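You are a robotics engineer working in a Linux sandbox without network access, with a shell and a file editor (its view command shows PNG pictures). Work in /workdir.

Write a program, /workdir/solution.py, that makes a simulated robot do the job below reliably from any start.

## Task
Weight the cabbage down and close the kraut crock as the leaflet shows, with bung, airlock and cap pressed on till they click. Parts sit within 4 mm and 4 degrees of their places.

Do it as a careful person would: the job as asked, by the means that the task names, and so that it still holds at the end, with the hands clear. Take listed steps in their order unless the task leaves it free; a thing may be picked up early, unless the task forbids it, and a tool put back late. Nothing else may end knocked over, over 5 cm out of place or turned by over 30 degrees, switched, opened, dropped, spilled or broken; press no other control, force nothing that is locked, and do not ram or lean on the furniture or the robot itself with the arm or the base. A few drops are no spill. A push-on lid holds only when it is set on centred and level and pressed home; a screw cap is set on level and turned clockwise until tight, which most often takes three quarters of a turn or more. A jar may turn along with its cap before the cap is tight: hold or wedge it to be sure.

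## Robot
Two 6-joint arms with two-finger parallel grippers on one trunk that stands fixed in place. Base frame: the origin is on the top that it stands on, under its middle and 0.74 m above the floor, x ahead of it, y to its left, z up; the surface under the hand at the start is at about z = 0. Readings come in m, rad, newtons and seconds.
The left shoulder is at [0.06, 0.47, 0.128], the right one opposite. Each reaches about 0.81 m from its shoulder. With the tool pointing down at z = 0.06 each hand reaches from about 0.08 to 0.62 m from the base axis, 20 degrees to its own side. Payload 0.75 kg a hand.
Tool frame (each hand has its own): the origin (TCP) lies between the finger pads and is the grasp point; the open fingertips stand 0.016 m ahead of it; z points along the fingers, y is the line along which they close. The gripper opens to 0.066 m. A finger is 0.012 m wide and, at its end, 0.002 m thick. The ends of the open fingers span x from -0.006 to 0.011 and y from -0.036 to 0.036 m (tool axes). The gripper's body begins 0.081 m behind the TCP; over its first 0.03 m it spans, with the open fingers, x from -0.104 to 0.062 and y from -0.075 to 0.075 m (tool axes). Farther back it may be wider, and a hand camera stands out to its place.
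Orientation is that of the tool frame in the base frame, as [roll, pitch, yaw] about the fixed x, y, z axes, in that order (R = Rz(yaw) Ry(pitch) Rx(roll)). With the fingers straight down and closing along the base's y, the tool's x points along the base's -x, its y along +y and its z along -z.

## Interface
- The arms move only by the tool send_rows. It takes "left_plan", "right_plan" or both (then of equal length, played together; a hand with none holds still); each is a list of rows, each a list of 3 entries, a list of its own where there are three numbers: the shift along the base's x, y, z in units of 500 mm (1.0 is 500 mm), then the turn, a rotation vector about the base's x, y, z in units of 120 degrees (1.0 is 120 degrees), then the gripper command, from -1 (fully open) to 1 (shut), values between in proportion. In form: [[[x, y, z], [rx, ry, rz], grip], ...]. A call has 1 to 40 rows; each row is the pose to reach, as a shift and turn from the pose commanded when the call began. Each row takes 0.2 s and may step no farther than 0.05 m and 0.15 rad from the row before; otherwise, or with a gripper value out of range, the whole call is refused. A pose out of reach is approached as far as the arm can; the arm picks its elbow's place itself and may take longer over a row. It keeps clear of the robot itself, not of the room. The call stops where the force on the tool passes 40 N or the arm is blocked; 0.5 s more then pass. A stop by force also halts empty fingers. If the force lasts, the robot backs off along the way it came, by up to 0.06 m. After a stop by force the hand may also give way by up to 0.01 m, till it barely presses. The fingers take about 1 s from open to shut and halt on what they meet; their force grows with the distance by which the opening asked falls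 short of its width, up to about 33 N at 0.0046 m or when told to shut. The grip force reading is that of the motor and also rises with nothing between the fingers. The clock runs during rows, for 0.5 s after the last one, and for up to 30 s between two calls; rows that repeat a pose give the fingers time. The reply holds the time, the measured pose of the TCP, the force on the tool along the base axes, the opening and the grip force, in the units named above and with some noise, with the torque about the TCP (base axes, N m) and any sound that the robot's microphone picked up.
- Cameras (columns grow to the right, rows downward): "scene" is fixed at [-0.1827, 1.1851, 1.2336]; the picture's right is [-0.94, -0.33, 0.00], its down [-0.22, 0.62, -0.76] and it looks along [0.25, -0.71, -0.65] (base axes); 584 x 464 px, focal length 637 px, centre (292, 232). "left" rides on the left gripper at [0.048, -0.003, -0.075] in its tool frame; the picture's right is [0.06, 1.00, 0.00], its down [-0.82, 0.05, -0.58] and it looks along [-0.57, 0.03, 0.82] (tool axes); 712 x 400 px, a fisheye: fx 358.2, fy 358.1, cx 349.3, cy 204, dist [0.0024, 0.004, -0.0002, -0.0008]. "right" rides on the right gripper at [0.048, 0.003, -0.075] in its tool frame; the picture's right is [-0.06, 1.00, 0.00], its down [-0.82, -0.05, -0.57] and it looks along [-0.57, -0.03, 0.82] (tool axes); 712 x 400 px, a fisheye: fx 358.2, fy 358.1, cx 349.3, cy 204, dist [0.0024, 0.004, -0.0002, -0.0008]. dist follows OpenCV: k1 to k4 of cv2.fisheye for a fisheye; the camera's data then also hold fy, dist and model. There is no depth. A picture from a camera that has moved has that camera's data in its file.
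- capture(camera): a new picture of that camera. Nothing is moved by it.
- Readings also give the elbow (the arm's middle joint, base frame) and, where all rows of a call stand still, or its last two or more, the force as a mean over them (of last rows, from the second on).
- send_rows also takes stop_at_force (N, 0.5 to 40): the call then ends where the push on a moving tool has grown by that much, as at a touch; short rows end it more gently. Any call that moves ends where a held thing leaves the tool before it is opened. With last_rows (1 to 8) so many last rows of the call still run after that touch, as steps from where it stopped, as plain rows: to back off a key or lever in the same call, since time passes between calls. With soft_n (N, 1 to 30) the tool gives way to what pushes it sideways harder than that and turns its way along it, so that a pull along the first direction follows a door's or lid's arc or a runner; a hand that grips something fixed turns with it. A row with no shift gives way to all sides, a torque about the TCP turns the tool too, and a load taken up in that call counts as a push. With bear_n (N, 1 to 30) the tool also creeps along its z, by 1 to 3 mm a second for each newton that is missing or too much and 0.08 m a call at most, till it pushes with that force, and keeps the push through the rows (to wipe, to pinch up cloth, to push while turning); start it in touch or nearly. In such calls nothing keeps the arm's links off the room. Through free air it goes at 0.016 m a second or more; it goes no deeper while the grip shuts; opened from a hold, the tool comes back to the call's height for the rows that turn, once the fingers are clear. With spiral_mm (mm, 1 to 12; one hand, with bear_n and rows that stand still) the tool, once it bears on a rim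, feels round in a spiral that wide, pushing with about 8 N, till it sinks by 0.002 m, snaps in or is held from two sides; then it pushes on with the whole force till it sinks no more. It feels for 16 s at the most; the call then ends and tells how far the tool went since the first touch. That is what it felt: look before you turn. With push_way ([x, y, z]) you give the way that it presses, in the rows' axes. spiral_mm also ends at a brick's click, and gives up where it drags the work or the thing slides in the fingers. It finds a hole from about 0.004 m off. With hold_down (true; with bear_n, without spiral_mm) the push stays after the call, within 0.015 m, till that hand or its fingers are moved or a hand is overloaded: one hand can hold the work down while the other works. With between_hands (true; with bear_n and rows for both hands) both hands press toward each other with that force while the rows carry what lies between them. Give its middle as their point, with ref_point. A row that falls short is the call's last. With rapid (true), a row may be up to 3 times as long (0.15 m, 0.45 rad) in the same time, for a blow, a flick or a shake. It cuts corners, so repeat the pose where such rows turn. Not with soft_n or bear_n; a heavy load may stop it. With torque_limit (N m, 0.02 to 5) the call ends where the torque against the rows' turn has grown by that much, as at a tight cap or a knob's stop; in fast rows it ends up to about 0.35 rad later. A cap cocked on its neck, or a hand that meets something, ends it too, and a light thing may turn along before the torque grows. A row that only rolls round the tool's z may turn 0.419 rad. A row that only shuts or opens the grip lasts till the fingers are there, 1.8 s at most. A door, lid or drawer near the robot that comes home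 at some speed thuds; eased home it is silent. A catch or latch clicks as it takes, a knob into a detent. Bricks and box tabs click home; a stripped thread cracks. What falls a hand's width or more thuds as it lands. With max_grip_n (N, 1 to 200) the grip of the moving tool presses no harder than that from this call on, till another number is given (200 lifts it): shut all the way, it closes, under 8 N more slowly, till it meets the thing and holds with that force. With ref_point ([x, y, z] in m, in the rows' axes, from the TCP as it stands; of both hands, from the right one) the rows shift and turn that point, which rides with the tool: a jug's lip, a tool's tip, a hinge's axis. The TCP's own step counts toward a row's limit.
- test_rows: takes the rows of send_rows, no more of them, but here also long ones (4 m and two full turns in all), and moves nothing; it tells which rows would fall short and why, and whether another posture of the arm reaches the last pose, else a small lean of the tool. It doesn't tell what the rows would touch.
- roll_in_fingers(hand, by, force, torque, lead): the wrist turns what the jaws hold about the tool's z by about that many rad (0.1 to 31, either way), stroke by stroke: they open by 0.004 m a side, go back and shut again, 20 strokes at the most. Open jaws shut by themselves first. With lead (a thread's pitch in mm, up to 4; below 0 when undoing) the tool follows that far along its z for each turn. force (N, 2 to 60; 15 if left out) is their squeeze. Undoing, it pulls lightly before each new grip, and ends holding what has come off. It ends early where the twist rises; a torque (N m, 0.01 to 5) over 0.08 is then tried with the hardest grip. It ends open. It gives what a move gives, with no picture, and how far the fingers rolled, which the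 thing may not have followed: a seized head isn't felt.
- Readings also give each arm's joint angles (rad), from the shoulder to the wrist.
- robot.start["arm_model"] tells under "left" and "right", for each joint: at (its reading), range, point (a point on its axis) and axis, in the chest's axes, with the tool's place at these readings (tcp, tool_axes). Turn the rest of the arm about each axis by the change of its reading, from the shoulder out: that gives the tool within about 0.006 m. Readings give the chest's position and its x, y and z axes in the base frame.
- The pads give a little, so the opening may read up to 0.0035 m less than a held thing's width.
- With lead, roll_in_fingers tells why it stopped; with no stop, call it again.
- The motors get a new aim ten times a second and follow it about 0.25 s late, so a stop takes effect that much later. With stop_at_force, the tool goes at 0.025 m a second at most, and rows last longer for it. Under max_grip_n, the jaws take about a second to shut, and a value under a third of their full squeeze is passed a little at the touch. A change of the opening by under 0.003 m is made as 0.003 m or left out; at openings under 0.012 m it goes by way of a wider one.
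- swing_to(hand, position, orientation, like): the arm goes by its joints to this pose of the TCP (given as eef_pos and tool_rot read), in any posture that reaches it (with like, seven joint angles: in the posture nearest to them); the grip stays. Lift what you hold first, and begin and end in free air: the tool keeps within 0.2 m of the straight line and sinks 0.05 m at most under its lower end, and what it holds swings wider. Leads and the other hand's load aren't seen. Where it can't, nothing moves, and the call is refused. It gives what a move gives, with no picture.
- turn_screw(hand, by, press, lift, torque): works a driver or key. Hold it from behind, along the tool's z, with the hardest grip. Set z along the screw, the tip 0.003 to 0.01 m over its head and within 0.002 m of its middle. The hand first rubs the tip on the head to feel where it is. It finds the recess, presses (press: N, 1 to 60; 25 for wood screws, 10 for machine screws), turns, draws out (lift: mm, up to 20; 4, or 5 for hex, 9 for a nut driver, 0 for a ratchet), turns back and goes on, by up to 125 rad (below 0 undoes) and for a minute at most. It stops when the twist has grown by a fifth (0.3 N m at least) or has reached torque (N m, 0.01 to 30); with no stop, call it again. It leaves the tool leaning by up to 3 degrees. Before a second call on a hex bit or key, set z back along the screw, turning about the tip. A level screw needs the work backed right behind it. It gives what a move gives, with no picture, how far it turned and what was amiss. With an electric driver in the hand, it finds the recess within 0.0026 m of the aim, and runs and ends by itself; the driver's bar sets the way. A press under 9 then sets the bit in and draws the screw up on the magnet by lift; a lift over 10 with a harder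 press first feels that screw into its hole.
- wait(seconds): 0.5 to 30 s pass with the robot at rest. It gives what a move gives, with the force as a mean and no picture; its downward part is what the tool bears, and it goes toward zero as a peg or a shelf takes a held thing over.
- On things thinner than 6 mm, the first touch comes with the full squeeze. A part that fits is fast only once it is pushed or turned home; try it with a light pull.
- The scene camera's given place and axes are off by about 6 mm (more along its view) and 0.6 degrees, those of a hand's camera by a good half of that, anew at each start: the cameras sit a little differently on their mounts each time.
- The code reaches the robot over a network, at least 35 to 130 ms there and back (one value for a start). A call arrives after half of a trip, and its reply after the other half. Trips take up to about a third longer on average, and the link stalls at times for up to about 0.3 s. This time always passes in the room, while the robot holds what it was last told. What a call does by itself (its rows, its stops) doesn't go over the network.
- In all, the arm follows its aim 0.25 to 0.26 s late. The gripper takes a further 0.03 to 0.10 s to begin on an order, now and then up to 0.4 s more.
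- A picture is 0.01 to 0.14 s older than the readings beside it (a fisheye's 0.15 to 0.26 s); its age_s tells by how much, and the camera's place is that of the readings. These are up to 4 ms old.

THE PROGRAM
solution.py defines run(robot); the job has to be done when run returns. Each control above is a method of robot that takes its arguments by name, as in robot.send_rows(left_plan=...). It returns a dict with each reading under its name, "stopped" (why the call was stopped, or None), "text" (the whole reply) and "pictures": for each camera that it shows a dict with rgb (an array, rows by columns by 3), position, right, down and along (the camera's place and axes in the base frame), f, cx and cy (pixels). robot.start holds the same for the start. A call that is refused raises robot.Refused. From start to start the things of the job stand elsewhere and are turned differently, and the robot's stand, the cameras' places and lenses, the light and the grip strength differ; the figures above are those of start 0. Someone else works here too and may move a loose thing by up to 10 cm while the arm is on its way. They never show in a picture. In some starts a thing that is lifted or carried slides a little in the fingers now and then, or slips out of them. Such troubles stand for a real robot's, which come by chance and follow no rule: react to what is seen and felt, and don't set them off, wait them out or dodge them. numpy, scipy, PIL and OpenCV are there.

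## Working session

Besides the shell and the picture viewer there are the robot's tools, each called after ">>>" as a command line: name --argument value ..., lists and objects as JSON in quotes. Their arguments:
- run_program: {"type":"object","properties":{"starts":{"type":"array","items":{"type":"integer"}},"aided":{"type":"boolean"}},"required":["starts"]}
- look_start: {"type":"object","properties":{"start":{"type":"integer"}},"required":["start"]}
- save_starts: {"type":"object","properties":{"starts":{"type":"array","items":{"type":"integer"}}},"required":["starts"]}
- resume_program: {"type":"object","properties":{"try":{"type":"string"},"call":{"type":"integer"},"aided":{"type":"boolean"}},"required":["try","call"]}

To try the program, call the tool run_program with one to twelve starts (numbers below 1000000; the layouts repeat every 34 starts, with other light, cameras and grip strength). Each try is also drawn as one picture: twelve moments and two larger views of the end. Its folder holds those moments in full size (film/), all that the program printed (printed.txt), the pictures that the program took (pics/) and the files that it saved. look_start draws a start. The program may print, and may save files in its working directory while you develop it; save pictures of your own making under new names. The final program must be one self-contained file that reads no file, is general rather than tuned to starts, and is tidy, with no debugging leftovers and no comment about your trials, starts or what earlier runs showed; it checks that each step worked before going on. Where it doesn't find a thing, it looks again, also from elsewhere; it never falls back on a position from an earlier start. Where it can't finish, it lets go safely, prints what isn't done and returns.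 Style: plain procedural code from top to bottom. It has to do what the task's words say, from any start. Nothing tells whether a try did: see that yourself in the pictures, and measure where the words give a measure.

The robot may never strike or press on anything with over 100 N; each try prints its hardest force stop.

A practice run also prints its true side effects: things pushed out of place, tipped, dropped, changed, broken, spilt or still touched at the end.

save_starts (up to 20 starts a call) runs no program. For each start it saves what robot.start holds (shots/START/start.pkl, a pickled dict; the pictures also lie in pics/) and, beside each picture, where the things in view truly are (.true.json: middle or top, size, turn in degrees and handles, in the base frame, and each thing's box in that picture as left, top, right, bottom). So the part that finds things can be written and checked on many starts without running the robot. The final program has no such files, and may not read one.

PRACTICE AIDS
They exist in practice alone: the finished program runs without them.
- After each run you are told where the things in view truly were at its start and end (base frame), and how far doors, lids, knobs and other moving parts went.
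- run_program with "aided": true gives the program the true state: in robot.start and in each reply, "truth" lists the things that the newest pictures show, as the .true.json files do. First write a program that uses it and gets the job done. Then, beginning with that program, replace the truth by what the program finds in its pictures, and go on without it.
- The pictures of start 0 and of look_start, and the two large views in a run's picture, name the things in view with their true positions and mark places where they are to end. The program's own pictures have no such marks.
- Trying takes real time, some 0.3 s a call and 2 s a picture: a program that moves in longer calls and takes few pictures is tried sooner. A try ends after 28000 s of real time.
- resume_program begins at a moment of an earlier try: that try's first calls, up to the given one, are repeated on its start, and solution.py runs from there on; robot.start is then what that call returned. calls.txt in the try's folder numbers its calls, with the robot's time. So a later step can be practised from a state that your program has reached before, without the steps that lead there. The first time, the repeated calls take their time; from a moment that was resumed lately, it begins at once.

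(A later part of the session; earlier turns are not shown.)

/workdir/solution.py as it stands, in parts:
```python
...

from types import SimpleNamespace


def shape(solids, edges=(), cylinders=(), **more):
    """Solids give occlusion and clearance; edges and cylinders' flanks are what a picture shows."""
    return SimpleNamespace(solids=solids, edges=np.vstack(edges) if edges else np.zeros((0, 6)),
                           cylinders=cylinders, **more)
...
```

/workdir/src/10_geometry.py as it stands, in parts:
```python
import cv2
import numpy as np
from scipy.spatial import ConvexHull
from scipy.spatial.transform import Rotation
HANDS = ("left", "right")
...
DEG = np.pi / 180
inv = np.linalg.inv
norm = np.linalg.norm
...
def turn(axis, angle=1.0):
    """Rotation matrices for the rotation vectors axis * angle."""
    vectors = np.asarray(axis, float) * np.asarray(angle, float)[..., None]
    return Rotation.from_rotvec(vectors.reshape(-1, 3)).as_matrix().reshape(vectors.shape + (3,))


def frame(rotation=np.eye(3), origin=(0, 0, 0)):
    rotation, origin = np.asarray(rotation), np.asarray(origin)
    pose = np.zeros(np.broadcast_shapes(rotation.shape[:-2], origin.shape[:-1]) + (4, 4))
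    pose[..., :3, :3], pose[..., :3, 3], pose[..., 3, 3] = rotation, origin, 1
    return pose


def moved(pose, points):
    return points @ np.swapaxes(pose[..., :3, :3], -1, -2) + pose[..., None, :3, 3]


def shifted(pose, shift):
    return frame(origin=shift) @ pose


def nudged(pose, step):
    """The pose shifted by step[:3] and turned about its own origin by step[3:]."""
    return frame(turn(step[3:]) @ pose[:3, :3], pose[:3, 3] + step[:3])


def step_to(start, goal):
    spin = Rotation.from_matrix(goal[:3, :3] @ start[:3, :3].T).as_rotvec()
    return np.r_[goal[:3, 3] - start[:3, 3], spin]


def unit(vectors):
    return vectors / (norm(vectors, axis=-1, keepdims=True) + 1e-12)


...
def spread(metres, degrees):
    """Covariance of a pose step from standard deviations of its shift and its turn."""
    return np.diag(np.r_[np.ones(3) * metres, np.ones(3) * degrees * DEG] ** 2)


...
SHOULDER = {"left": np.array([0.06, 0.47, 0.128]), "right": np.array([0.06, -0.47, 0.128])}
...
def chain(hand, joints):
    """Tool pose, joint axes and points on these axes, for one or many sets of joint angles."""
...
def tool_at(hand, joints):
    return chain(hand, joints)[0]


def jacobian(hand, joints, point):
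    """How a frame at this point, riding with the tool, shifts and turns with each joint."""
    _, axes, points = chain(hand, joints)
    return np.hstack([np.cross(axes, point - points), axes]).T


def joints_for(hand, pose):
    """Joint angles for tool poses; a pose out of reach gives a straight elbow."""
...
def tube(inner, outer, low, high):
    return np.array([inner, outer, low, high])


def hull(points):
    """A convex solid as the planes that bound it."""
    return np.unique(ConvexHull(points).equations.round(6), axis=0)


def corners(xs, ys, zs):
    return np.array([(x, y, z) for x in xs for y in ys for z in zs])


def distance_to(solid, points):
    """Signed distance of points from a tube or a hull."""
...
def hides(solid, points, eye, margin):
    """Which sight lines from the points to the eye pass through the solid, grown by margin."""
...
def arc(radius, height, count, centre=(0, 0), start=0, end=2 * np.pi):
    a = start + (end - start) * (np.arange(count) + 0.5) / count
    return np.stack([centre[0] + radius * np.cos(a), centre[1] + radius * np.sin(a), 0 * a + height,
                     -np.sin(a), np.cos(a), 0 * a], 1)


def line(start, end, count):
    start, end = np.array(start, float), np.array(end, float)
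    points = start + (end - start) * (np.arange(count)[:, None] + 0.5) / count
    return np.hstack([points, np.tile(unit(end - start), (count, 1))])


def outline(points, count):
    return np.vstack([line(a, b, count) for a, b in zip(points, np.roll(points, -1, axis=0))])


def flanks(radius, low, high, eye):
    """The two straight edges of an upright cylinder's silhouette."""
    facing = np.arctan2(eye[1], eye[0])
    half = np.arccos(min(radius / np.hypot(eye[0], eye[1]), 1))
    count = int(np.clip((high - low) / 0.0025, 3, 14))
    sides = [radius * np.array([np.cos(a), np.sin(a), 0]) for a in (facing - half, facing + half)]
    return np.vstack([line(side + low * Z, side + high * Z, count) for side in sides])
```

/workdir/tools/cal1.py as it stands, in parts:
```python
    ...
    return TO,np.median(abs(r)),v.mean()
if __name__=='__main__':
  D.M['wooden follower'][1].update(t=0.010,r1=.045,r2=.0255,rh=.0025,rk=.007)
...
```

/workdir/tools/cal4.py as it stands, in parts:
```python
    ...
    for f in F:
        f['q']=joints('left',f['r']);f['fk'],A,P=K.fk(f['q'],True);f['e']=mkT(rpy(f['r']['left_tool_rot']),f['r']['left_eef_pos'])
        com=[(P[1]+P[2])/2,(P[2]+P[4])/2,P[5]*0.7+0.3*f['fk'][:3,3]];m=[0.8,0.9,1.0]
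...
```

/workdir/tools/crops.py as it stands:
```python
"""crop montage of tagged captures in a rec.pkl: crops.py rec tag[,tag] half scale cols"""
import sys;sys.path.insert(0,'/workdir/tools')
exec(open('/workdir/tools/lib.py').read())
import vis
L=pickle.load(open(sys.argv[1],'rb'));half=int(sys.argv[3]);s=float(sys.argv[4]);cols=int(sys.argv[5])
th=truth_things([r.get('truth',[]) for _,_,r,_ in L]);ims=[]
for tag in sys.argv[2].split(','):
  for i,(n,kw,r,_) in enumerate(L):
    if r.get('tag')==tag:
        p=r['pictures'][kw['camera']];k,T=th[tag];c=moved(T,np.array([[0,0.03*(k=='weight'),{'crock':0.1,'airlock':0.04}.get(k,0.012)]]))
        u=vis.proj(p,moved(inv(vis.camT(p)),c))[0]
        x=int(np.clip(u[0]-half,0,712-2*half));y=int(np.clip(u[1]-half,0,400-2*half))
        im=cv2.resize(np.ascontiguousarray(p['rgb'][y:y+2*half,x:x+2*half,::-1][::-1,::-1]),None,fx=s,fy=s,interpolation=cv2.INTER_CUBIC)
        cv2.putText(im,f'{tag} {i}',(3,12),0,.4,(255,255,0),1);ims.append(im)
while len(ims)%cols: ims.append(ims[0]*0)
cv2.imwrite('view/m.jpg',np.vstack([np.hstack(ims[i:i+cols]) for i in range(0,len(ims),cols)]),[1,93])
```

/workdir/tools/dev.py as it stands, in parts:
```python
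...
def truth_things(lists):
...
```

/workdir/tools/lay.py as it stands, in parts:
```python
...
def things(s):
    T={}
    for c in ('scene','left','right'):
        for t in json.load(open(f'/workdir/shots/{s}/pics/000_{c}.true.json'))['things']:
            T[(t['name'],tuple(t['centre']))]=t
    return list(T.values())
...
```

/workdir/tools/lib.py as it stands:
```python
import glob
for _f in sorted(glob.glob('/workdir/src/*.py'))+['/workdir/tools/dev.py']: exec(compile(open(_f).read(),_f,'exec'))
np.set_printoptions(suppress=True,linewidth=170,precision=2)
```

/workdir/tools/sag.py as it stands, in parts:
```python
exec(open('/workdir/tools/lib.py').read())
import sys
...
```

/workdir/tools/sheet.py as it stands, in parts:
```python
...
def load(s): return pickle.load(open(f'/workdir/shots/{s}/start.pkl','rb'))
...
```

```bash
cd /workdir
python - <<'E'
import pickle
L=pickle.load(open('/workdir/runs/008_start18/rec.pkl','rb'))
r=[r for n,k,r,_ in L if n=='capture'][3]
print(r.keys());print(r['text']);p=r['pictures']['left'];print({k:v for k,v in p.items() if k!='rgb'})
for t in r['truth']: print(t)
E
python tools/crops.py runs/008_start29/rec.pkl follower,lid 100 1.3 5; cat tools/fing.py | head -50
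```

```text
dict_keys(['stopped', 'text', 'taken', 'truth', 'pictures', 'tag'])
taken
{'position': array([0.1633, 0.1034, 0.2645]), 'right': array([-0.6885, -0.7188,  0.0968]), 'down': array([-0.7163,  0.6948,  0.0648]), 'along': array([-0.1138, -0.0247, -0.9932]), 'f': 358.2, 'cx': 349.3, 'cy': 204.0, 'fy': 358.1, 'dist': array([ 0.0024,  0.004 , -0.0002, -0.0008]), 'model': 'fisheye', 'age_s': 0.204}
{'name': 'kraut crock', 'centre': [0.222, -0.098, 0.066], 'size': [0.156, 0.156, 0.132], 'yaw': 0.0, 'tilt': 0, 'foot_top_z': [0.0, 0.132]}
{'name': 'wooden follower', 'centre': [0.176, 0.063, 0.022], 'size': [0.118, 0.118, 0.043], 'yaw': 3.0, 'tilt': 0, 'foot_top_z': [0.0, 0.043]}
{'name': 'half weight', 'centre': [0.357, 0.263, 0.017], 'size': [0.116, 0.056, 0.033], 'yaw': 18.0, 'tilt': 0, 'foot_top_z': [0.0, 0.033]}
{'name': 'half weight', 'centre': [0.096, 0.213, 0.017], 'size': [0.116, 0.056, 0.033], 'yaw': 19.0, 'tilt': 0, 'foot_top_z': [0.0, 0.033]}
{'name': 'rubber gasket', 'centre': [0.41, 0.03, 0.018], 'size': [0.145, 0.145, 0.004], 'yaw': -88.0, 'tilt': 0, 'foot_top_z': [0.016, 0.02]}
{'name': 'crock lid', 'centre': [0.183, -0.332, 0.019], 'size': [0.144, 0.144, 0.037], 'yaw': -179.0, 'tilt': 0, 'foot_top_z': [0.0, 0.037]}
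{'name': 'red float', 'centre': [0.37, -0.441, 0.017], 'size': [0.022, 0.022, 0.033], 'yaw': -175.0, 'tilt': 0, 'foot_top_z': [0.0, 0.033]}
{'name': 'rubber bung', 'centre': [0.405, -0.182, 0.014], 'size': [0.032, 0.03, 0.028], 'yaw': 176.0, 'tilt': 0, 'foot_top_z': [0.0, 0.028]}
{'name': 'airlock', 'centre': [0.32, -0.514, 0.018], 'size': [0.035, 0.035, 0.082], 'yaw': -114.0, 'tilt': 90, 'foot_top_z': [0.0, 0.035]}
{'name': 'airlock cap', 'centre': [0.459, -0.431, 0.007], 'size': [0.043, 0.043, 0.013], 'yaw': 104.0, 'tilt': 0, 'foot_top_z': [0.0, 0.013]}
{'name': 'ring rest', 'centre': [0.41, 0.03, 0.008], 'size': [0.161, 0.087, 0.016], 'yaw': -88.0, 'tilt': 0, 'foot_top_z': [0.0, 0.016]}
{'name': 'pickling salt box', 'centre': [0.3, -0.65, 0.055], 'size': [0.138, 0.118, 0.11], 'yaw': -98.0, 'tilt': 0, 'foot_top_z': [0.0, 0.11]}
{'name': 'kraut tamper', 'centre': [0.48, -0.62, 0.127], 'size': [0.08, 0.08, 0.253], 'yaw': -90.0, 'tilt': 0, 'foot_top_z': [0.0, 0.253]}
{'name': 'drying block', 'centre': [0.405, -0.265, 0.015], 'size': [0.12, 0.06, 0.03], 'yaw': -90.0, 'tilt': 0, 'foot_top_z': [0.0, 0.03]}
{'name': 'cabbage', 'centre': [0.3, 0.465, 0.068], 'size': [0.155, 0.147, 0.137], 'yaw': -70.0, 'tilt': 0, 'foot_top_z': [0.0, 0.137]}
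import pickle,sys,numpy as np,cv2
sys.path.insert(0,'/workdir/tools')
from vis import *
import dims as D
from base import rpy
from scipy.optimize import least_squares
from scipy.sparse import lil_matrix
np.set_printoptions(suppress=True,linewidth=160,precision=2)
V=[]
tool=lambda r,h:mkT(rpy(r[h+'_tool_rot']),r[h+'_eef_pos'])
MM={'left':[],'right':[]}
for s in range(34):
    d=pickle.load(open(f'/workdir/shots/{s}/start.pkl','rb'))
    for h in MM: V.append((prep(d['pictures'][h]),h,d[h+'_width'],len(V)));C=inv(tool(d,h))@camT(d['pictures'][h]);MM[h].append(np.r_[C[:3,3],logR(C[:3,:3])])
for h in MM: m=np.mean(MM[h],0);print(h,m[:3]*1000,m[3:]*1000);MM[h]=mkT(rv(m[3:]),m[:3])
for l in pickle.load(open('/workdir/runs/007_start1/log.pkl','rb'))[5:]:
    if l['r'][l['h']+'_width']>0.02: V.append((prep(l['pic']),l['h'],l['r'][l['h']+'_width'],2 if l['h']=='left' else 3))
d=np.array([.008,0,.016, -.003,0,.016, -.015,.003, .008,.002,.016, .020,.018])
def lines(d,w):
    o=[]
    for s in(1,-1):
        f=lambda x,y,z:[x,s*(y+w/2),z]
        o+=[seg(f(*d[0:3]),f(*d[3:6]),8)[1:-1],seg(f(*d[3:6]),f(d[6],d[7],-.03),16)[1:],seg(f(*d[8:11]),f(d[11],d[12],-.02),16)[1:]]
    return np.vstack(o)
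X=np.zeros((68,6))
def TO(h,x): return inv(mkT(rv(x[3:]),x[:3])@MM[h]) if 0 else inv(mkT(rv(x[3:])@MM[h][:3,:3],MM[h][:3,3]+x[:3]))
for p,h,w,k in V[:68]:
    dark=cv2.GaussianBlur(p['im'].max(2),(0,0),1.5);best=None;E=lines(d,w)
    G=np.stack(np.meshgrid(*[np.arange(-6,6.1,1)/1000]*3),-1).reshape(-1,3)
    T=TO(h,np.zeros(6));uv,n=image_edges(p,T,E);U=proj(p,app(T,E[None,:,:3]-G[:,None]))
    a=np.log(samp(dark,U+n*3)[...,0]+10)-np.log(samp(dark,U-n*3)[...,0]+10);sg=np.r_[[1]*21,[-1]*15,[-1]*21,[1]*15]
    sc=np.clip(a*sg,-.6,.6).sum(1);sc=abs(sc)-(G**2).sum(1)*4e4;X[k,:3]=G[sc.argmax()]
for rng in(8,6,4,3,2,2):
    obs=[]
    for p,h,w,k in V:
        uv,n=image_edges(p,TO(h,X[k]),lines(d,w));off,g=search(p,uv,n,rng);obs.append((uv+n*off[:,None],n,np.minimum(g/12,1)))
    def res(x):
        dd=x[:13];Y=x[13:].reshape(68,6)
        return np.concatenate([((proj(p,app(TO(h,Y[k]),lines(dd,w)[:,:3]))-q)*n).sum(1)*g for (p,h,w,k),(q,n,g) in zip(V,obs)]+[(Y/([.002]*3+[.003]*3)*.5).ravel(),(dd-d)*100])
    S=lil_matrix((72*len(V)+408+13,421),dtype=int);S[:,:13]=1
    for i,(p,h,w,k) in enumerate(V): S[72*i:72*i+72,13+6*k:19+6*k]=1
    for i in range(408): S[72*len(V)+i,13+i]=1
    o=least_squares(res,np.r_[d,X.ravel()],jac_sparsity=S,x_scale=1e-3,loss='soft_l1',f_scale=.5,max_nfev=12);d=o.x[:13];X=o.x[13:].reshape(68,6)
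    print(d*1000,np.median(abs(o.fun)))
print(X[0::2].mean(0)*1000,X[0::2].std(0)*1000,X[1::2].mean(0)*1000,X[1::2].std(0)*1000,abs(X).max(0)*1000)
print(X[[2,12,24],:3]*1000)
print(np.round([np.median(abs(o.fun[72*i:72*i+72])) for i in range(len(V))],2))
cv2.imwrite('/workdir/view/m.jpg',np.vstack([draw(p,image_edges(p,TO(h,X[k]),lines(d,w))[0],2)[200:560,200:1224] for p,h,w,k in (V[0],V[71])]))
```

View /workdir/view/m.jpg

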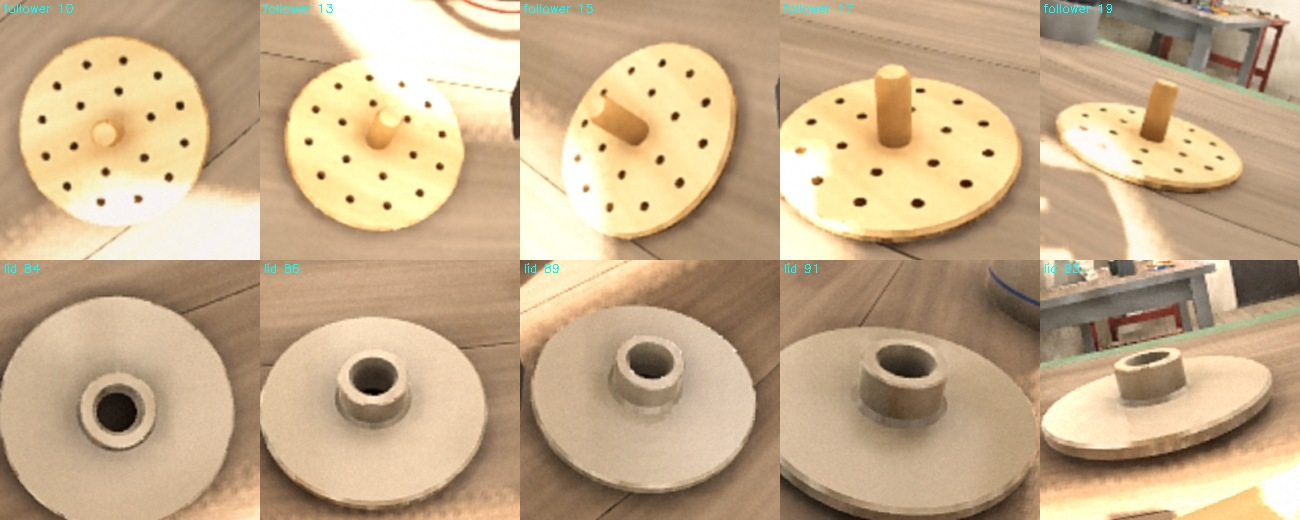

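```bash
cd /workdir; python - <<'E'
import re
s=open('src/10_geometry.py').read()
s=s.replace("import cv2\nimport numpy as np\n","from types import SimpleNamespace\n\nimport cv2\nimport numpy as np\nfrom scipy.linalg import block_diag\n")
s=s.replace('''def unit(vectors):''','''def twist(axes, point):
    """Turns a step in these axes, about this point, into one about the base frame's origin."""
    return np.block([[axes, np.cross(point, axes.T).T], [np.zeros((3, 3)), axes]])


def unit(vectors):''')
s=s.replace('''def jacobian(hand, joints, point):
    """How a frame at this point, riding with the tool, shifts and turns with each joint."""
    _, axes, points = chain(hand, joints)
    return np.hstack([np.cross(axes, point - points), axes]).T


''','')
open('src/10_geometry.py','w').write(s)
E
cat > src/20_things.py <<'E'


# ---------------------------------------------------------------- what the things look like

def shape(solids, rings=(), cylinders=(), edges=(), **more):
    """Solids give occlusion and clearance; rings, cylinders' flanks and edges are what a picture shows."""
    edges = [arc(radius, height, int(14 + 800 * radius)) for radius, height in rings] + list(edges)
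    return SimpleNamespace(solids=solids, edges=np.vstack(edges + [np.zeros((0, 6))]), cylinders=cylinders, **more)


SHAPES = {
    "block": shape([hull(corners((-0.06, 0.06), (-0.03, 0.03), (0, 0.03)))]),
    "salt box": shape([hull(corners((-0.069, 0.069), (-0.059, 0.059), (0, 0.11)))]),
    "tamper": shape([tube(0, 0.04, 0, 0.11), tube(0, 0.022, 0, 0.253)]),
    "cabbage": shape([tube(0, 0.078, 0, 0.137)]),
    "leaflet": shape([hull(np.vstack([corners((-0.21, 0.21), (-0.097, 0.097), (0,)), corners((-0.21, 0.21), (0.03, 0.06), (0.265,))]))]),
    "trunk": shape([tube(0, 0.05, 0, 0.12), hull(np.vstack([corners((-0.03, 0.03), (-0.03, 0.03), (0.1,)), corners((-0.2, -0.1), (-0.03, 0.03), (0.6,))]))]),
    "arm base": shape([tube(0, 0.11, 0, 0.022), tube(0, 0.06, 0, 0.08)]),
}
E
cat > src/30_hand.py <<'E'


# ---------------------------------------------------------------- the robot's own shape

OPEN = 0.066
MOUNT = {"left": frame(turn((-0.49023, -0.46170, 1.45984)), (0.04822, -0.00281, -0.07504)),
         "right": frame(turn((-0.46881, -0.49813, 1.57469)), (0.04797, 0.00305, -0.07359))}
# Sections of a finger from its tip back: z, least and greatest x, inner and outer face.
FINGER = np.array([[0.0173, -0.0012, 0.0095, 0.0000, 0.0020],
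                   [0.0062, -0.0053, 0.0115, 0.0011, 0.0067],
                   [-0.0050, -0.0094, 0.0140, 0.0022, 0.0118],
                   [-0.0200, -0.0148, 0.0180, 0.0038, 0.0190],
                   [-0.0350, -0.0205, 0.0260, 0.0053, 0.0245],
                   [-0.0500, -0.0270, 0.0320, 0.0068, 0.0270],
                   [-0.0700, -0.0240, 0.0240, 0.0070, 0.0270]])
# Balls (x, y, z, radius) that cover the rail, the two camera housings and the wrist.
PALM = np.array([(0, y, -0.088, 0.024) for y in np.linspace(-0.06, 0.06, 7)]
                + [(0.048, 0, -0.078, 0.015), (0.03, 0, -0.085, 0.012), (-0.055, 0, -0.122, 0.018),
                   (-0.092, -0.01, -0.11, 0.029), (-0.092, 0.01, -0.11, 0.029),
                   (-0.01, 0, -0.125, 0.036), (-0.005, 0, -0.16, 0.04), (0, 0, -0.2, 0.042)])


def finger_corners(width, side):
    return np.array([(x, side * (width / 2 + y), z)
                     for z, *section in FINGER for x in section[:2] for y in section[2:]])


def finger_solids(width):
    return [hull(finger_corners(width, side)) for side in (1, -1)]


def arm_balls(hand, joints):
    """Centres and radii of balls that cover the arm and the hand, without the fingers."""
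    tool, _, points = chain(hand, joints)
    shoulder, elbow, wrist = (points[..., [k], :] for k in (1, 2, 3))
    along = np.linspace(0.15, 1, 6)[:, None]
    centres = [moved(tool, PALM[:, :3]), shoulder + (elbow - shoulder) * along, wrist + (elbow - wrist) * along]
    return np.concatenate(centres, -2), np.r_[PALM[:, 3], [0.04] * 12]


def other(hand):
    return HANDS[1 - HANDS.index(hand)]


# ---------------------------------------------------------------- what is known, and how well
# The arms' joint offsets, the cameras' mounts and the things' poses are unknowns of one
# least-squares problem, which takes in every sighting of a thing in a hand's picture.

world = SimpleNamespace()


def unknown(prior, **more):
    """Six more unknowns with this prior covariance."""
    first = len(world.covariance)
    world.covariance = block_diag(world.covariance, prior)
    world.unknowns.append(SimpleNamespace(value=np.zeros(6), weight=inv(prior), slot=slice(first, first + 6), **more))
    return world.unknowns[-1]


def site(anchor, prior, holder=None):
    """An uncertain pose near the anchor, in the base frame or in the holder's tool frame."""
    return unknown(prior, anchor=anchor, holder=holder)


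def local_error(read):
    """What the joint offsets leave unexplained near one posture."""
    return unknown(np.diag(np.square([0.0006, 0.0008, 0.0008, 0.002, 0.002, 0.002])), near=read)


def begin(robot):
    vars(world).update(robot=robot, arms={}, things={}, sightings=[], unknowns=[], covariance=np.zeros((0, 0)))
    for hand in HANDS:
        world.arms[hand] = SimpleNamespace(
            offsets=unknown(np.diag((np.array([0.7, 0.7, 0.7, 2.5, 2.5, 2.5]) * DEG) ** 2)),
            local=local_error(np.zeros(6)), mount=site(MOUNT[hand], spread(0.0025, 0.25), hand),
            opening=OPEN, load=None)
        add_thing(hand + " arm's base", "arm base", frame(origin=SHOULDER[hand] * (1, 1, 0)))
    add_thing("trunk", "trunk", frame())
    take_readings(robot.start)


def take_readings(reply):
    for hand, arm in world.arms.items():
        rotation = Rotation.from_euler("xyz", reply[hand + "_tool_rot"]).as_matrix()
        arm.read = joints_for(hand, frame(rotation, reply[hand + "_eef_pos"]))
        arm.width = reply[hand + "_width"]
        arm.force = np.array(reply[hand + "_contact_force"])


def add_thing(name, kind, pose, prior=spread(0.01, 5)):
    world.things[name] = SimpleNamespace(name=name, kind=kind, shape=SHAPES[kind], site=site(pose, prior))
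    return world.things[name]


def joints(hand, arms=None):
    """The true joint angles: the readings corrected by the calibration."""
    arm = (arms or world.arms)[hand]
    return arm.read + arm.offsets.value + arm.local.value


def tool(hand):
    return tool_at(hand, joints(hand))


def own_pose(place):
    return nudged(place.anchor, place.value)


def pose_of(thing):
    return (tool(thing.site.holder) if thing.site.holder else np.eye(4)) @ own_pose(thing.site)


def locate(place, arms):
    """A site's pose in the base frame, and how it moves with each unknown."""
    slopes, parent = np.zeros((6, len(world.covariance))), np.eye(4)
    if place.holder:
        arm = arms[place.holder]
        parent, axes, points = chain(place.holder, joints(place.holder, arms))
        slopes[:, arm.offsets.slot] = slopes[:, arm.local.slot] = np.hstack([np.cross(points, axes), axes]).T
    pose = parent @ own_pose(place)
    slopes[:, place.slot] = twist(parent[:3, :3], pose[:3, 3])
    return pose, slopes


def seen_from(hand, place, arms):
    """A site's pose in a camera's frame, and how it moves with each unknown."""
    camera, camera_slopes = locate(arms[hand].mount, arms)
    pose, slopes = locate(place, arms)
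    return inv(camera) @ pose, inv(twist(camera[:3, :3], pose[:3, 3])) @ (slopes - camera_slopes)


def calibrate(rounds=2):
    """Gauss-Newton steps on all unknowns; sightings that disagree with the rest lose their weight."""
    for _ in range(rounds):
        prior = block_diag(*(block.weight for block in world.unknowns))
        rows, misses = [], []
        for sighting in world.sightings:
            pose, slopes = seen_from(sighting.hand, sighting.site, sighting.arms)
            miss = sighting.target - sighting.root @ step_to(sighting.pose, pose)
            trust = 1 / np.sqrt(1 + miss @ miss / 16) if sighting.settled else 1
            sighting.settled = True
            rows.append(trust * sighting.root @ slopes)
            misses.append(trust * miss)
        rows, misses = np.vstack(rows), np.concatenate(misses)
        world.covariance = inv(prior + rows.T @ rows)
        step = world.covariance @ (rows.T @ misses - prior @ np.concatenate([b.value for b in world.unknowns]))
        for block in world.unknowns:
            block.value = block.value + step[block.slot]
E
cat > src/35_vision.py <<'E'


# ---------------------------------------------------------------- pictures

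BORDER = 150


def develop(hand, shot):
    """A picture with its edge maps and with the state of both arms."""
    for arm in world.arms.values():
        if np.abs(arm.read - arm.local.near).max() > 0.15:
            arm.local = local_error(arm.read)
    image = cv2.GaussianBlur(shot["rgb"].astype(np.float32), (0, 0), 0.7)
    image += 0.6 * (image - image.mean(2, keepdims=True))
    across, down = (cv2.Sobel(image, -1, *order, scale=0.125) for order in ((1, 0), (0, 1)))
    xx, xy, yy = (np.sum(a * b, 2) for a, b in ((across, across), (across, down), (down, down)))
    steep = [np.sqrt(np.abs(xx * c * c + 2 * xy * c * s + yy * s * s))
             for c, s in turn(Z, np.arange(8) * np.pi / 8)[:, :2, 0].astype(np.float32)]
    clear = [np.maximum(steep[k] - steep[k - 4], 0) for k in range(8)]
    edginess = [np.pad(cv2.GaussianBlur(edge / (edge + 10), (0, 0), 1), BORDER) for edge in clear]
    return SimpleNamespace(hand=hand, rgb=shot["rgb"], image=image, edginess=edginess, dist=shot["dist"],
                           focal=np.array([shot["f"], shot["fy"]]), centre=np.array([shot["cx"], shot["cy"]]),
                           arms={side: SimpleNamespace(**vars(arm)) for side, arm in world.arms.items()})


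def look(hand):
    return develop(hand, world.robot.capture(camera=hand)["pictures"][hand])


def camera_of(picture):
    return locate(picture.arms[picture.hand].mount, picture.arms)[0]


def project(picture, points):
    """Pixels of points in the camera's frame."""
    radius = np.hypot(points[..., 0], points[..., 1]) + 1e-12
    angle = np.arctan2(radius, points[..., 2])
    bent = angle * np.polyval([*picture.dist[::-1], 1], angle ** 2)
    return points[..., :2] * (bent / radius)[..., None] * picture.focal + picture.centre


def rays_of(picture, pixels):
    """Sight lines of pixels in the camera's frame."""
    offset = (pixels - picture.centre) / picture.focal
    angle = bent = norm(offset, axis=-1, keepdims=True)
    for _ in range(3):
        angle = bent / np.polyval([*picture.dist[::-1], 1], angle ** 2)
    return np.concatenate([unit(offset) * np.sin(angle), np.cos(angle)], -1)


def sample(image, pixels):
    flat = pixels.reshape(len(pixels), -1, 2).astype(np.float32)
    values = cv2.remap(image, flat[..., 0], flat[..., 1], cv2.INTER_LINEAR, borderMode=cv2.BORDER_REPLICATE)
    return values.reshape(pixels.shape[:-1] + image.shape[2:])


def in_view(picture, points, apart_from=None):
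    """Which points (camera's frame) lie in the picture, hidden neither by the robot nor by another thing."""
    pixels = project(picture, points)
    free = np.all((pixels > 3) & (pixels < np.array(picture.rgb.shape[1::-1]) - 4), 1)
    camera = camera_of(picture)
    points, eye = moved(camera, points), camera[:3, 3]
    bodies = [(tool_at(hand, joints(hand, picture.arms)), finger_solids(arm.width), 0.002)
              for hand, arm in picture.arms.items() if apart_from is None or apart_from.kind != "fingers"]
    bodies += [(pose_of(thing), thing.shape.solids, 0.001) for thing in world.things.values() if thing is not apart_from]
    for pose, solids, margin in bodies:
        local = moved(inv(pose), np.vstack([points, eye]))
        for solid in solids:
            if distance_to(solid, local[-1]) > margin:
                free &= ~hides(solid, local[:-1], local[-1], margin)
    centres, radii = arm_balls(other(picture.hand), joints(other(picture.hand), picture.arms))
    ways = unit(points - eye)
    along = np.clip(ways @ (centres - eye).T, 0, norm(points - eye, axis=1)[:, None])
    return free & np.all(norm(eye + along[..., None] * ways[:, None] - centres, axis=2) > radii, 1)


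# ---------------------------------------------------------------- fitting a shape's edges to a picture

def facing_edges(form, pose):
    """The edges that a shape shows at this pose in the camera's frame."""
    eye = inv(pose)[:3, 3]
    edges = np.vstack([form.edges] + [flanks(*cylinder, eye) for cylinder in form.cylinders])
    return edges[~np.any([hides(solid, edges[:, :3], eye, -0.0005) for solid in form.solids], 0)]


def drawn(picture, edges, pose):
    """Pixels and normals of edge points, and how far these shift along the normals with a step of the pose."""
    points = moved(pose, edges[:, :3])
    pixels = project(picture, points)
    rates = (project(picture, points[:, None] + 1e-6 * np.eye(3)) - pixels[:, None]) / 1e-6
    tangents = unit(np.einsum("nk,nkp->np", edges[:, 3:] @ pose[:3, :3].T, rates))
    normals = tangents[:, ::-1] * (1, -1)
    rates = np.einsum("nkp,np->nk", rates, normals)
    return pixels, normals, np.hstack([rates, np.cross(points - pose[:3, 3], rates)])


def find_edges(picture, pixels, normals, reach):
    """Distance along each normal to the likeliest edge of the picture, and a weight for its clearness."""
    steps = np.arange(-reach - 1, reach + 1.1, 0.5)
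    probes = pixels[:, None] + normals[:, None] * steps[:, None]
    aside = normals[:, None, ::-1] * (1, -1)
    before, on, after = (sample(picture.image, probes + k * aside) for k in (-1, 0, 1))
    profile = (before + on + after) / 3
    steep = norm(profile[:, 2:] - profile[:, :-2], axis=2)
    clear = np.maximum(steep - norm(after - before, axis=2)[:, 1:-1] / 2, 0)[:, 1:-1]
    peaks = (steep[:, 1:-1] >= steep[:, 2:]) & (steep[:, 1:-1] > steep[:, :-2])
    best = np.argmax(peaks * np.sqrt(clear) * np.exp(-(steps[2:-2] / reach) ** 2), 1)
    each = np.arange(len(pixels))
    a, b, c = (steep[each, best + k] for k in range(3))
    strength = (peaks * clear)[each, best]
    return (steps[2:-2][best] + np.clip(0.25 * (a - c) / np.minimum(a - 2 * b + c, -1e-6), -0.3, 0.3),
            strength ** 2 / (strength ** 2 + 7 ** 2))


def best_shift(picture, edges, pose, covariance):
    """The pose, swung across the picture within its uncertainty to where most edges agree."""
    pixels, normals, _ = drawn(picture, edges, pose)
    middle = moved(pose, edges[:, :3]).mean(0)
    rates = (project(picture, middle + 1e-6 * np.eye(3)) - project(picture, middle)).T / 1e-6
    rates = np.hstack([rates, np.cross(middle - pose[:3, 3], rates)])
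    scatter = rates @ covariance @ rates.T + np.eye(2)
    reach = int(min(3.5 * np.sqrt(np.linalg.eigvalsh(scatter)[-1]), BORDER))
    shifts = np.stack(np.meshgrid(*[np.arange(-reach, reach + 1)] * 2), -1)
    score = -0.004 * len(edges) * np.sum(shifts @ inv(scatter) * shifts, -1)
    ways = np.round(np.arctan2(normals[:, 1], normals[:, 0]) * 8 / np.pi).astype(int) % 8
    for (u, v), way in zip(np.round(pixels).astype(int) + BORDER, ways):
        score += picture.edginess[way][v - reach:v + reach + 1, u - reach:u + reach + 1]
    shift = shifts.reshape(-1, 2)[score.argmax()]
    step = np.zeros(6)
    for _ in range(3):
        now = project(picture, moved(nudged(pose, step) @ inv(pose), middle[None])[0])
        step += covariance @ rates.T @ np.linalg.solve(scatter - 0.99 * np.eye(2), project(picture, middle) + shift - now)
    return nudged(pose, step)


def fit(picture, thing, expected, covariance):
    """Fit a thing's edges, from a pose expected with this covariance; None if too few are in view."""
    pose, weight = expected, inv(covariance)
    for reach in (None, 5, 3, 2, 1.5, 1.5):
        if reach in (None, 5, 2):
            facing = facing_edges(thing.shape, pose)
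            edges = facing[in_view(picture, moved(pose, facing[:, :3]), thing)]
            if len(edges) < max(12, 0.2 * len(facing)):
                return None
        if reach is None:
            pose = best_shift(picture, edges, pose, covariance)
            continue
        pixels, normals, slopes = drawn(picture, edges, pose)
        gaps, clearness = find_edges(picture, pixels, normals, reach)
        step = np.zeros(6)
        for width in reach * np.array([1, 0.6, 0.4, 0.3]):
            trust = clearness / (1 + ((gaps - slopes @ step) / width) ** 2) / (0.4 * reach) ** 2
            step = np.linalg.solve(weight + slopes.T * trust @ slopes,
                                   slopes.T @ (trust * gaps) - weight @ step_to(expected, pose))
        start, pose = pose, nudged(pose, step)
    # Blur and glare make things look a little larger or smaller, and rounded edges move with the light.
    size = norm(pixels - pixels.mean(0), axis=1).mean()
    depth = np.r_[pose[:3, 3] * 0.2 / size, 0, 0, 0]
    rows = np.linalg.qr(np.sqrt(trust)[:, None] * np.column_stack([slopes, gaps]), mode="r")[:6]
    blur = rows[:, :6] @ (np.outer(depth, depth) + spread(0.00015, 10 / size)) @ rows[:, :6].T
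    rows = np.linalg.solve(np.linalg.cholesky(np.eye(6) + blur), rows)
    surprise = step_to(expected, pose)
    return SimpleNamespace(hand=picture.hand, arms=picture.arms, site=thing.site, settled=False, pose=start,
                           root=rows[:, :6], target=rows[:, 6], found=pose, pixels=pixels, share=len(edges) / len(facing),
                           quality=np.mean(clearness * np.exp(-((gaps - slopes @ step) / 0.9) ** 2)),
                           surprise=surprise @ weight @ surprise)


def sight(picture, thing):
    """Fit a thing where the present knowledge expects it."""
    expected, slopes = seen_from(picture.hand, thing.site, picture.arms)
    return fit(picture, thing, expected, slopes @ world.covariance @ slopes.T + spread(0.0005, 0.5))
E
cat > tools/models.py <<'E'
"""parametrised shapes for the offline fit"""
def m_follower(d):
    holes=[arc(d['rh'],d['t'],6,(r*np.cos(a),r*np.sin(a))) for n,r in((12,d['r1']),(6,d['r2'])) for a in np.arange(n)*2*np.pi/n]
    return shape([tube(0,d['R'],0,d['t']),tube(0,d['rk'],0,d['H'])],[(d['Rt'],d['zt']),(d['R'],d['zb']),(d['rkt'],d['H'])],[(d['rk'],0.011,0.040)],holes)
def m_crock(d):
    return shape([tube(0,d['ro'],0.003,d['zc']),tube(d['rb'],d['ro'],0.003,d['zs']),tube(d['rb'],d['R'],d['zf'],d['zs']),tube(d['ri'],d['R'],d['zf'],d['H'])],
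      [(d['R'],d['H']),(d['ri'],d['Hi']),(d['rb'],d['zs']),(d['rb'],d['zc']),(d['Rf'],d['zf']),(d['ro'],d['b0']),(d['ro'],d['b1']),(d['ro'],d['b2']),(d['ro'],d['b3'])],[(d['ro'],0.01,0.11)])
def m_gasket(d): return shape([tube(d['ri'],d['R'],d['z0'],d['H'])],[(d[r],d[z]) for r in('R','ri') for z in('z0','H')])
def m_lid(d): return shape([tube(d['rh'],d['R'],d['z0'],d['t']),tube(d['rh'],d['rn'],0.002,d['H'])],[(d['Rt'],d['t']),(d['R'],d['z0']),(d['rnt'],d['Hn']),(d['rht'],d['H']),(d['rh'],d['zl'])],[(d['rn'],0.018,0.034)])
def m_bung(d): return shape([tube(d['rh'],d['R'],d['t'],d['H']),tube(d['rh'],d['rp'],0,d['H'])],[(d['Rt'],d['H']),(d['Rb'],d['t']),(d['rh'],d['H']),(d['rt'],d['z0'])],[(d['R'],0.016,0.027),(d['rp'],0.004,0.012)])
def m_cyl(d): return shape([tube(0,d['R'],0,d['H'])],[(d['Rt'],d['H']),(d['R'],d['z0'])],[(d['R'],0.002,d['H0']-0.002)])
def m_airlock(d): return shape([tube(0,d['R'],d['t'],d['H']),tube(0,d['rs'],0.002,d['H'])],[(d['Rt'],d['H']),(d['Rb'],d['t']),(d['rt'],d['z0']),(d['R'],d['b0']),(d['R'],d['b1'])],[(d['R'],0.03,0.08),(d['rs'],0.006,0.024)])
def m_weight(d):
    R,t,H,g,rn,a,y0,y1,z0=[d[k] for k in 'R t H g rn a y0 y1 z0'.split()]
    L=[];b=np.arcsin(g/R);Xx=R*np.cos(b);bn=np.arcsin(g/rn)
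    for z in(z0,t): L+=[arc(R,z,36,start=b,end=np.pi-b),arc(rn,z,8,start=bn,end=np.pi-bn),line([rn,g,z],[Xx,g,z],10),line([-rn,g,z],[-Xx,g,z],10)]
    L.append(outline([(-a,y0,H),(a,y0,H),(a,y1,H),(-a,y1,H)],6))
    rim=arc(R,0,24,start=b,end=np.pi-b)[:,:3];half=np.vstack([rim,[(Xx,g,0),(-Xx,g,0)]])
    return shape([hull(np.vstack([half,half+t*Z])),hull(corners((-a,a),(y0,y1),(0,H)))],edges=L)
def m_fingers(d,w):
    o=[]
    for s in(1,-1):
        f=lambda x,y,z:[x,s*(y+w/2),z]
        o+=[line(f(d['x1'],d['y1'],d['z1']),f(d['x2'],d['y2'],d['z2']),8)[1:-1],line(f(d['x2'],d['y2'],d['z2']),f(d['x3'],d['y3'],-.03),16)[1:],line(f(d['x4'],d['y4'],d['z4']),f(d['x5'],d['y5'],-.02),16)[1:]]
    return shape([tube(0,0.001,5,6)],edges=o)
MODELS={'follower':(m_follower,dict(R=.058,Rt=.0575,zt=.008,zb=.001,t=.0083,rk=.0068,rkt=.006,H=.043,r1=.044,r2=.025,rh=.0025)),
'crock':(m_crock,dict(R=.0775,Rf=.0775,H=.1315,Hi=.132,ri=.0750,rb=.0627,zs=.122,zc=.0665,zf=.116,ro=.0706,b0=.016,b1=.019,b2=.095,b3=.099)),
'gasket':(m_gasket,dict(R=.072,ri=.0635,z0=0,H=.004)),
'lid':(m_lid,dict(R=.072,Rt=.071,t=.014,z0=.007,rn=.021,rnt=.0205,Hn=.037,H=.037,rh=.013,rht=.0135,zl=.006)),
'bung':(m_bung,dict(R=.016,Rt=.016,Rb=.016,H=.028,t=.014,rh=.006,rp=.012,rt=.011,z0=0.)),
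'float':(m_cyl,dict(R=.011,Rt=.011,H=.033,z0=0.,H0=.033)),'cap':(m_cyl,dict(R=.0215,Rt=.021,H=.013,z0=0.,H0=.013)),
'airlock':(m_airlock,dict(R=.0175,Rt=.0175,Rb=.017,H=.082,t=.026,rs=.0048,rt=.0035,z0=0.,b0=.052,b1=.054)),
'weight':(m_weight,dict(R=.058,t=.0165,H=.032,g=.002,rn=.01,a=.0175,y0=.025,y1=.037,z0=0.001)),
'fingers':(m_fingers,dict(x1=.0095,y1=0.,z1=.0173,x2=-.0012,y2=0.,z2=.0173,x3=-.0184,y3=.0048,x4=.011,y4=.0067,z4=.0062,x5=.0162,y5=.0182))}
if os.path.exists('/workdir/tools/dims.json'):
    import json
    for k,v in json.load(open('/workdir/tools/dims.json')).items(): MODELS[k][1].update({a:b for a,b in v.items() if a in MODELS[k][1]})
def load_models():
    for k,(f,d) in MODELS.items():
        if k!='fingers': SHAPES[k]=f(d)
load_models()
def overlay(p,pix,half=None,s=2,col=(0,255,0)):
    im=cv2.resize(np.ascontiguousarray(p.rgb[:,:,::-1]),None,fx=s,fy=s,interpolation=cv2.INTER_CUBIC)
    for u in pix: cv2.circle(im,tuple(np.round(((u+.5)*s-.5)*16).astype(int)),11,col,-1,cv2.LINE_AA,4)
    if half:
        c=(pix.min(0)+pix.max(0))/2;x=int(np.clip(c[0]-half,0,712-2*half)*s);y=int(np.clip(c[1]-half,0,400-2*half)*s);n=int(2*half*s);im=im[y:y+n,x:x+n]
    return np.ascontiguousarray(im[::-1,::-1])
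def sheet(ims,cols,out='/workdir/view/m.jpg',size=None):
    if size: ims=[cv2.resize(i,(size,size*i.shape[0]//i.shape[1]),interpolation=cv2.INTER_AREA) for i in ims]
    ims=list(ims)
    while len(ims)%cols: ims.append(ims[0]*0)
    cv2.imwrite(out,np.vstack([np.hstack(ims[i:i+cols]) for i in range(0,len(ims),cols)]),[1,92])
E
cat > tools/lib.py <<'E'
import glob
for _f in sorted(glob.glob('/workdir/src/*.py'))+['/workdir/tools/dev.py','/workdir/tools/models.py']: exec(compile(open(_f).read(),_f,'exec'))
np.set_printoptions(suppress=True,linewidth=170,precision=2)
E
cat > tools/replay.py <<'E'
"""replay a collect log through the vision code"""
exec(open('/workdir/tools/lib.py').read())
import sys,time
def fingers_thing(h,w): return SimpleNamespace(name='fingers',kind='fingers',shape=m_fingers(MODELS['fingers'][1],w),site=site(np.eye(4),spread(1e-5,1e-3),h))
def replay(f,verbose=True,tight=False):
    L=pickle.load(open(f,'rb'));begin(SimpleNamespace(start=L[0][2]));out=[]
    for n,(k,T) in truth_things([r.get('truth',[]) for _,_,r,_ in L]).items():
        pr=spread([.0004,.0004,.0002],[.1,.1,.5 if k in('weight','airlock','follower') else .1])
        if k=='bung' and '29' in f: k='tamper';T=shifted(T,-Z*0.22)
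        if k=='airlock': pr=spread(.0005,[1,1,1])
        if k=='weight': pr=spread([.001,.001,.0002],[.1,.1,.5])
        add_thing(n,k,T,pr)
    done=set()
    for i,(n,kw,r,_) in enumerate(L):
        if 'left_eef_pos' in r: take_readings(r)
        if n!='capture' or 'tag' not in r: continue
        h=kw['camera'];t0=time.time();p=develop(h,r['pictures'][h]);txt=''
        names=[r['tag']]+[n for n,t in world.things.items() if t.kind in MODELS and n!=r['tag']]
        ths=[world.things[n] for n in names if world.things[n].kind in MODELS]
        if h not in done: ths=[fingers_thing(h,world.arms[h].width)]+ths;done.add(h)
        for t in ths:
            if norm(seen_from(h,t.site,p.arms)[0][:3,3])>0.42: continue
            s=sight(p,t)
            if s is None: continue
            txt+=f' {t.name} q{s.quality:.2f} s{s.surprise:.0f}'
            if s.quality>0.25 and s.surprise<40 and s.share>.4:
                world.sightings.append(s);s.thing=t;s.picture=p;s.i=i;calibrate(1);out.append(s)
            else: txt+='!!'
        if verbose: print(i,h,txt,round(time.time()-t0,1))
    calibrate(3)
    return out
if __name__=='__main__':
    S=replay(sys.argv[1])
    for h,a in world.arms.items(): print(h,a.offsets.value/DEG,a.mount.value[:3]*1e3,a.mount.value[3:]/DEG)
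    for k in MODELS:
        m=[(lambda m:m@m)(s.target-s.root@step_to(s.pose,seen_from(s.hand,s.site,s.arms)[0])) for s in S if s.thing.kind==k];print(k,np.round(m,0))
    print(np.std([b.value for b in world.unknowns if hasattr(b,'near')],0)*1e3)
    ims=[]
    for k in MODELS:
        c=sorted([s for s in S if s.thing.kind==k and k!='fingers'],key=lambda s:norm(s.found[:3,3]))[:6:2]
        ims+=[overlay(s.picture,s.pixels,*((150,1.4) if k in('crock','gasket','lid','follower','weight') else (70,3))) for s in c]
    sheet(ims,6,size=280)
E
export OMP_NUM_THREADS=1 OPENBLAS_NUM_THREADS=1; time python tools/replay.py runs/008_start18/rec.pkl
```

```text
10 left  fingers q0.95 s2 follower q0.30 s8 weight1 q0.17 s3!! weight2 q0.15 s12!! 0.2
13 left  follower q0.31 s33 crock q0.58 s36 weight2 q0.50 s18 0.1
15 left  follower q0.60 s37 crock q0.44 s20!! weight2 q0.47 s17 gasket q0.69 s3!! 0.2
17 left  follower q0.58 s7 crock q0.48 s1!! weight2 q0.46 s6 gasket q0.66 s1!! 0.2
19 left  follower q0.56 s7 crock q0.45 s18 weight2 q0.69 s3!! gasket q0.80 s10!! 0.2
21 left  weight1 q0.53 s6 0.1
24 left  weight1 q0.47 s15 0.1
26 left  weight1 q0.49 s8 crock q0.06 s0!! 0.1
28 left  weight1 q0.43 s3 crock q0.03 s0!! bung q0.05 s0!! 0.1
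30 left  weight1 q0.38 s4 gasket q0.76 s2 0.1
32 left  weight2 q0.40 s4 follower q0.62 s4 0.1
34 left  weight2 q0.40 s15 follower q0.66 s5 0.1
36 left  weight2 q0.38 s8 follower q0.51 s8!! 0.1
39 left  weight2 q0.54 s2 follower q0.53 s10 0.1
41 left  weight2 q0.46 s5 follower q0.66 s4 0.1
44 left  gasket q0.68 s1 crock q0.57 s9 follower q0.73 s2!! weight1 q0.58 s5 0.2
46 left  gasket q0.59 s2 weight1 q0.43 s1!! bung q0.70 s2 0.2
48 left  gasket q0.76 s2 weight1 q0.46 s2 0.1
50 left  gasket q0.72 s1 weight1 q0.51 s1 0.1
52 left  gasket q0.74 s1 0.1
54 left  crock q0.65 s7 follower q0.66 s2!! gasket q0.58 s3 0.2
57 left  crock q0.54 s3 follower q0.64 s4 gasket q0.64 s5 0.2
60 left  crock q0.50 s3 weight2 q0.52 s2 gasket q0.64 s5 0.2
63 left  crock q0.51 s8 follower q0.72 s6 bung q0.72 s3 0.2
65 left  crock q0.58 s10 gasket q0.70 s5 0.2
67 left  crock q0.52 s11 gasket q0.76 s2!! 0.1
69 left  crock q0.44 s6 gasket q0.71 s1 0.2
72 right  fingers q0.92 s2 crock q0.67 s3 0.2
75 right  crock q0.54 s19 follower q0.69 s2 0.1
77 right  crock q0.51 s22 lid q0.62 s11 0.2
80 right  crock q0.53 s71!! 0.1
82 right  crock q0.51 s67!! gasket q0.81 s16 lid q0.62 s54!! 0.2
84 right  crock q0.49 s5 0.1
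86 right  crock q0.47 s13 bung q0.70 s1 airlock q0.06 s1!! 0.2
88 right  lid q0.58 s32 crock q0.58 s11!! 0.1
90 right  lid q0.51 s10 crock q0.54 s32!! 0.1
93 right  lid q0.55 s33 crock q0.59 s5!! 0.1
95 right  lid q0.48 s45!! 0.1
97 right  lid q0.48 s52!! float q0.41 s8 airlock q0.11 s8!! 0.1
100 right  bung q0.45 s19 0.1
102 right  bung q0.33 s4 float q0.47 s28 cap q0.54 s11 0.2
105 right  bung q0.08 s3!! crock q0.39 s36 gasket q0.33 s4!! lid q0.62 s12!! 0.2
107 right  bung q0.67 s10 gasket q0.75 s5 0.2
109 right  bung q0.19 s8!! crock q0.45 s75!! gasket q0.79 s63!! 0.1
112 right  float q0.17 s11!! airlock q0.61 s43!! cap q0.11 s9!! 0.1
114 right  float q0.47 s31 lid q0.61 s15 airlock q0.61 s2 cap q0.55 s10!! 0.2
116 right  float q0.03 s0!! lid q0.45 s56!! bung q0.23 s9!! airlock q0.12 s6!! cap q0.04 s16!! 0.1
118 right  float q0.54 s4 crock q0.10 s0!! airlock q0.68 s2 cap q0.55 s2 0.2
120 right  float q0.48 s16 crock q0.03 s0!! bung q0.11 s5!! airlock q0.69 s2 cap q0.48 s1 0.2
122 right  cap q0.05 s1!! airlock q0.61 s20 0.1
124 right  cap q0.35 s35 airlock q0.66 s10!! 0.2
126 right  cap q0.23 s3!! float q0.54 s32!! bung q0.34 s2 airlock q0.18 s15!! 0.2
129 right  cap q0.38 s10 gasket q0.04 s0!! float q0.64 s2!! 0.2
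131 right  cap q0.47 s6 crock q0.04 s2!! gasket q0.05 s0!! float q0.68 s6 bung q0.03 s0!! 0.2
133 right  airlock q0.25 s0 float q0.21 s26!! 0.1
135 right  airlock q0.39 s30 0.1
137 right  airlock q0.66 s5 0.1
139 right  airlock q0.63 s16 0.1
141 right  airlock q0.63 s32 crock q0.05 s7!! lid q0.01 s0!! float q0.70 s5 cap q0.48 s2 0.3
143 right  lid q0.55 s6 bung q0.60 s3 0.2
145 right  float q0.63 s8 airlock q0.65 s2 0.2
left [-0.    0.05  0.25 -0.38 -0.48 -6.52] [ 2.07 -2.68 -1.91] [-0.3  -0.31 -0.12]
right [ 0.73  0.82 -0.62 -3.5   1.57  3.08] [-2.12 -1.17 -0.25] [ 0.16 -0.46  0.24]
follower [433. 351.   5.   3.   3.   5.  12.  10.  12.   5.   3.   6.]
crock [  8.  76.  24.  21.  11.   9.  54.  22.  16.  15.  61. 100.   9.  30.  25.  76.]
gasket [1. 2. 6. 1. 2. 1. 0. 5. 5. 1. 4. 2. 6.]
lid [22. 31.  6. 10. 30. 10.]
bung [ 2.  3.  2.  4. 17.  4.  2.  2.]
float [ 4.  7. 56. 10. 17. 11.  9.  7.]
cap [ 9.  8.  0. 22.  5. 15.  9.]
airlock [ 9.  4.  8.  2.  1. 39. 11. 22. 12.  3.]
weight [14. 11.  9.  8. 25. 31.  7.  8.  8. 45. 41. 13.  9.  8.  4.  4. 11.]
fingers [81. 22.]
[0.32 0.44 0.49 3.06 2.47 1.22]
real	0m10.620s
user	0m8.943s
sys	0m1.611s
```

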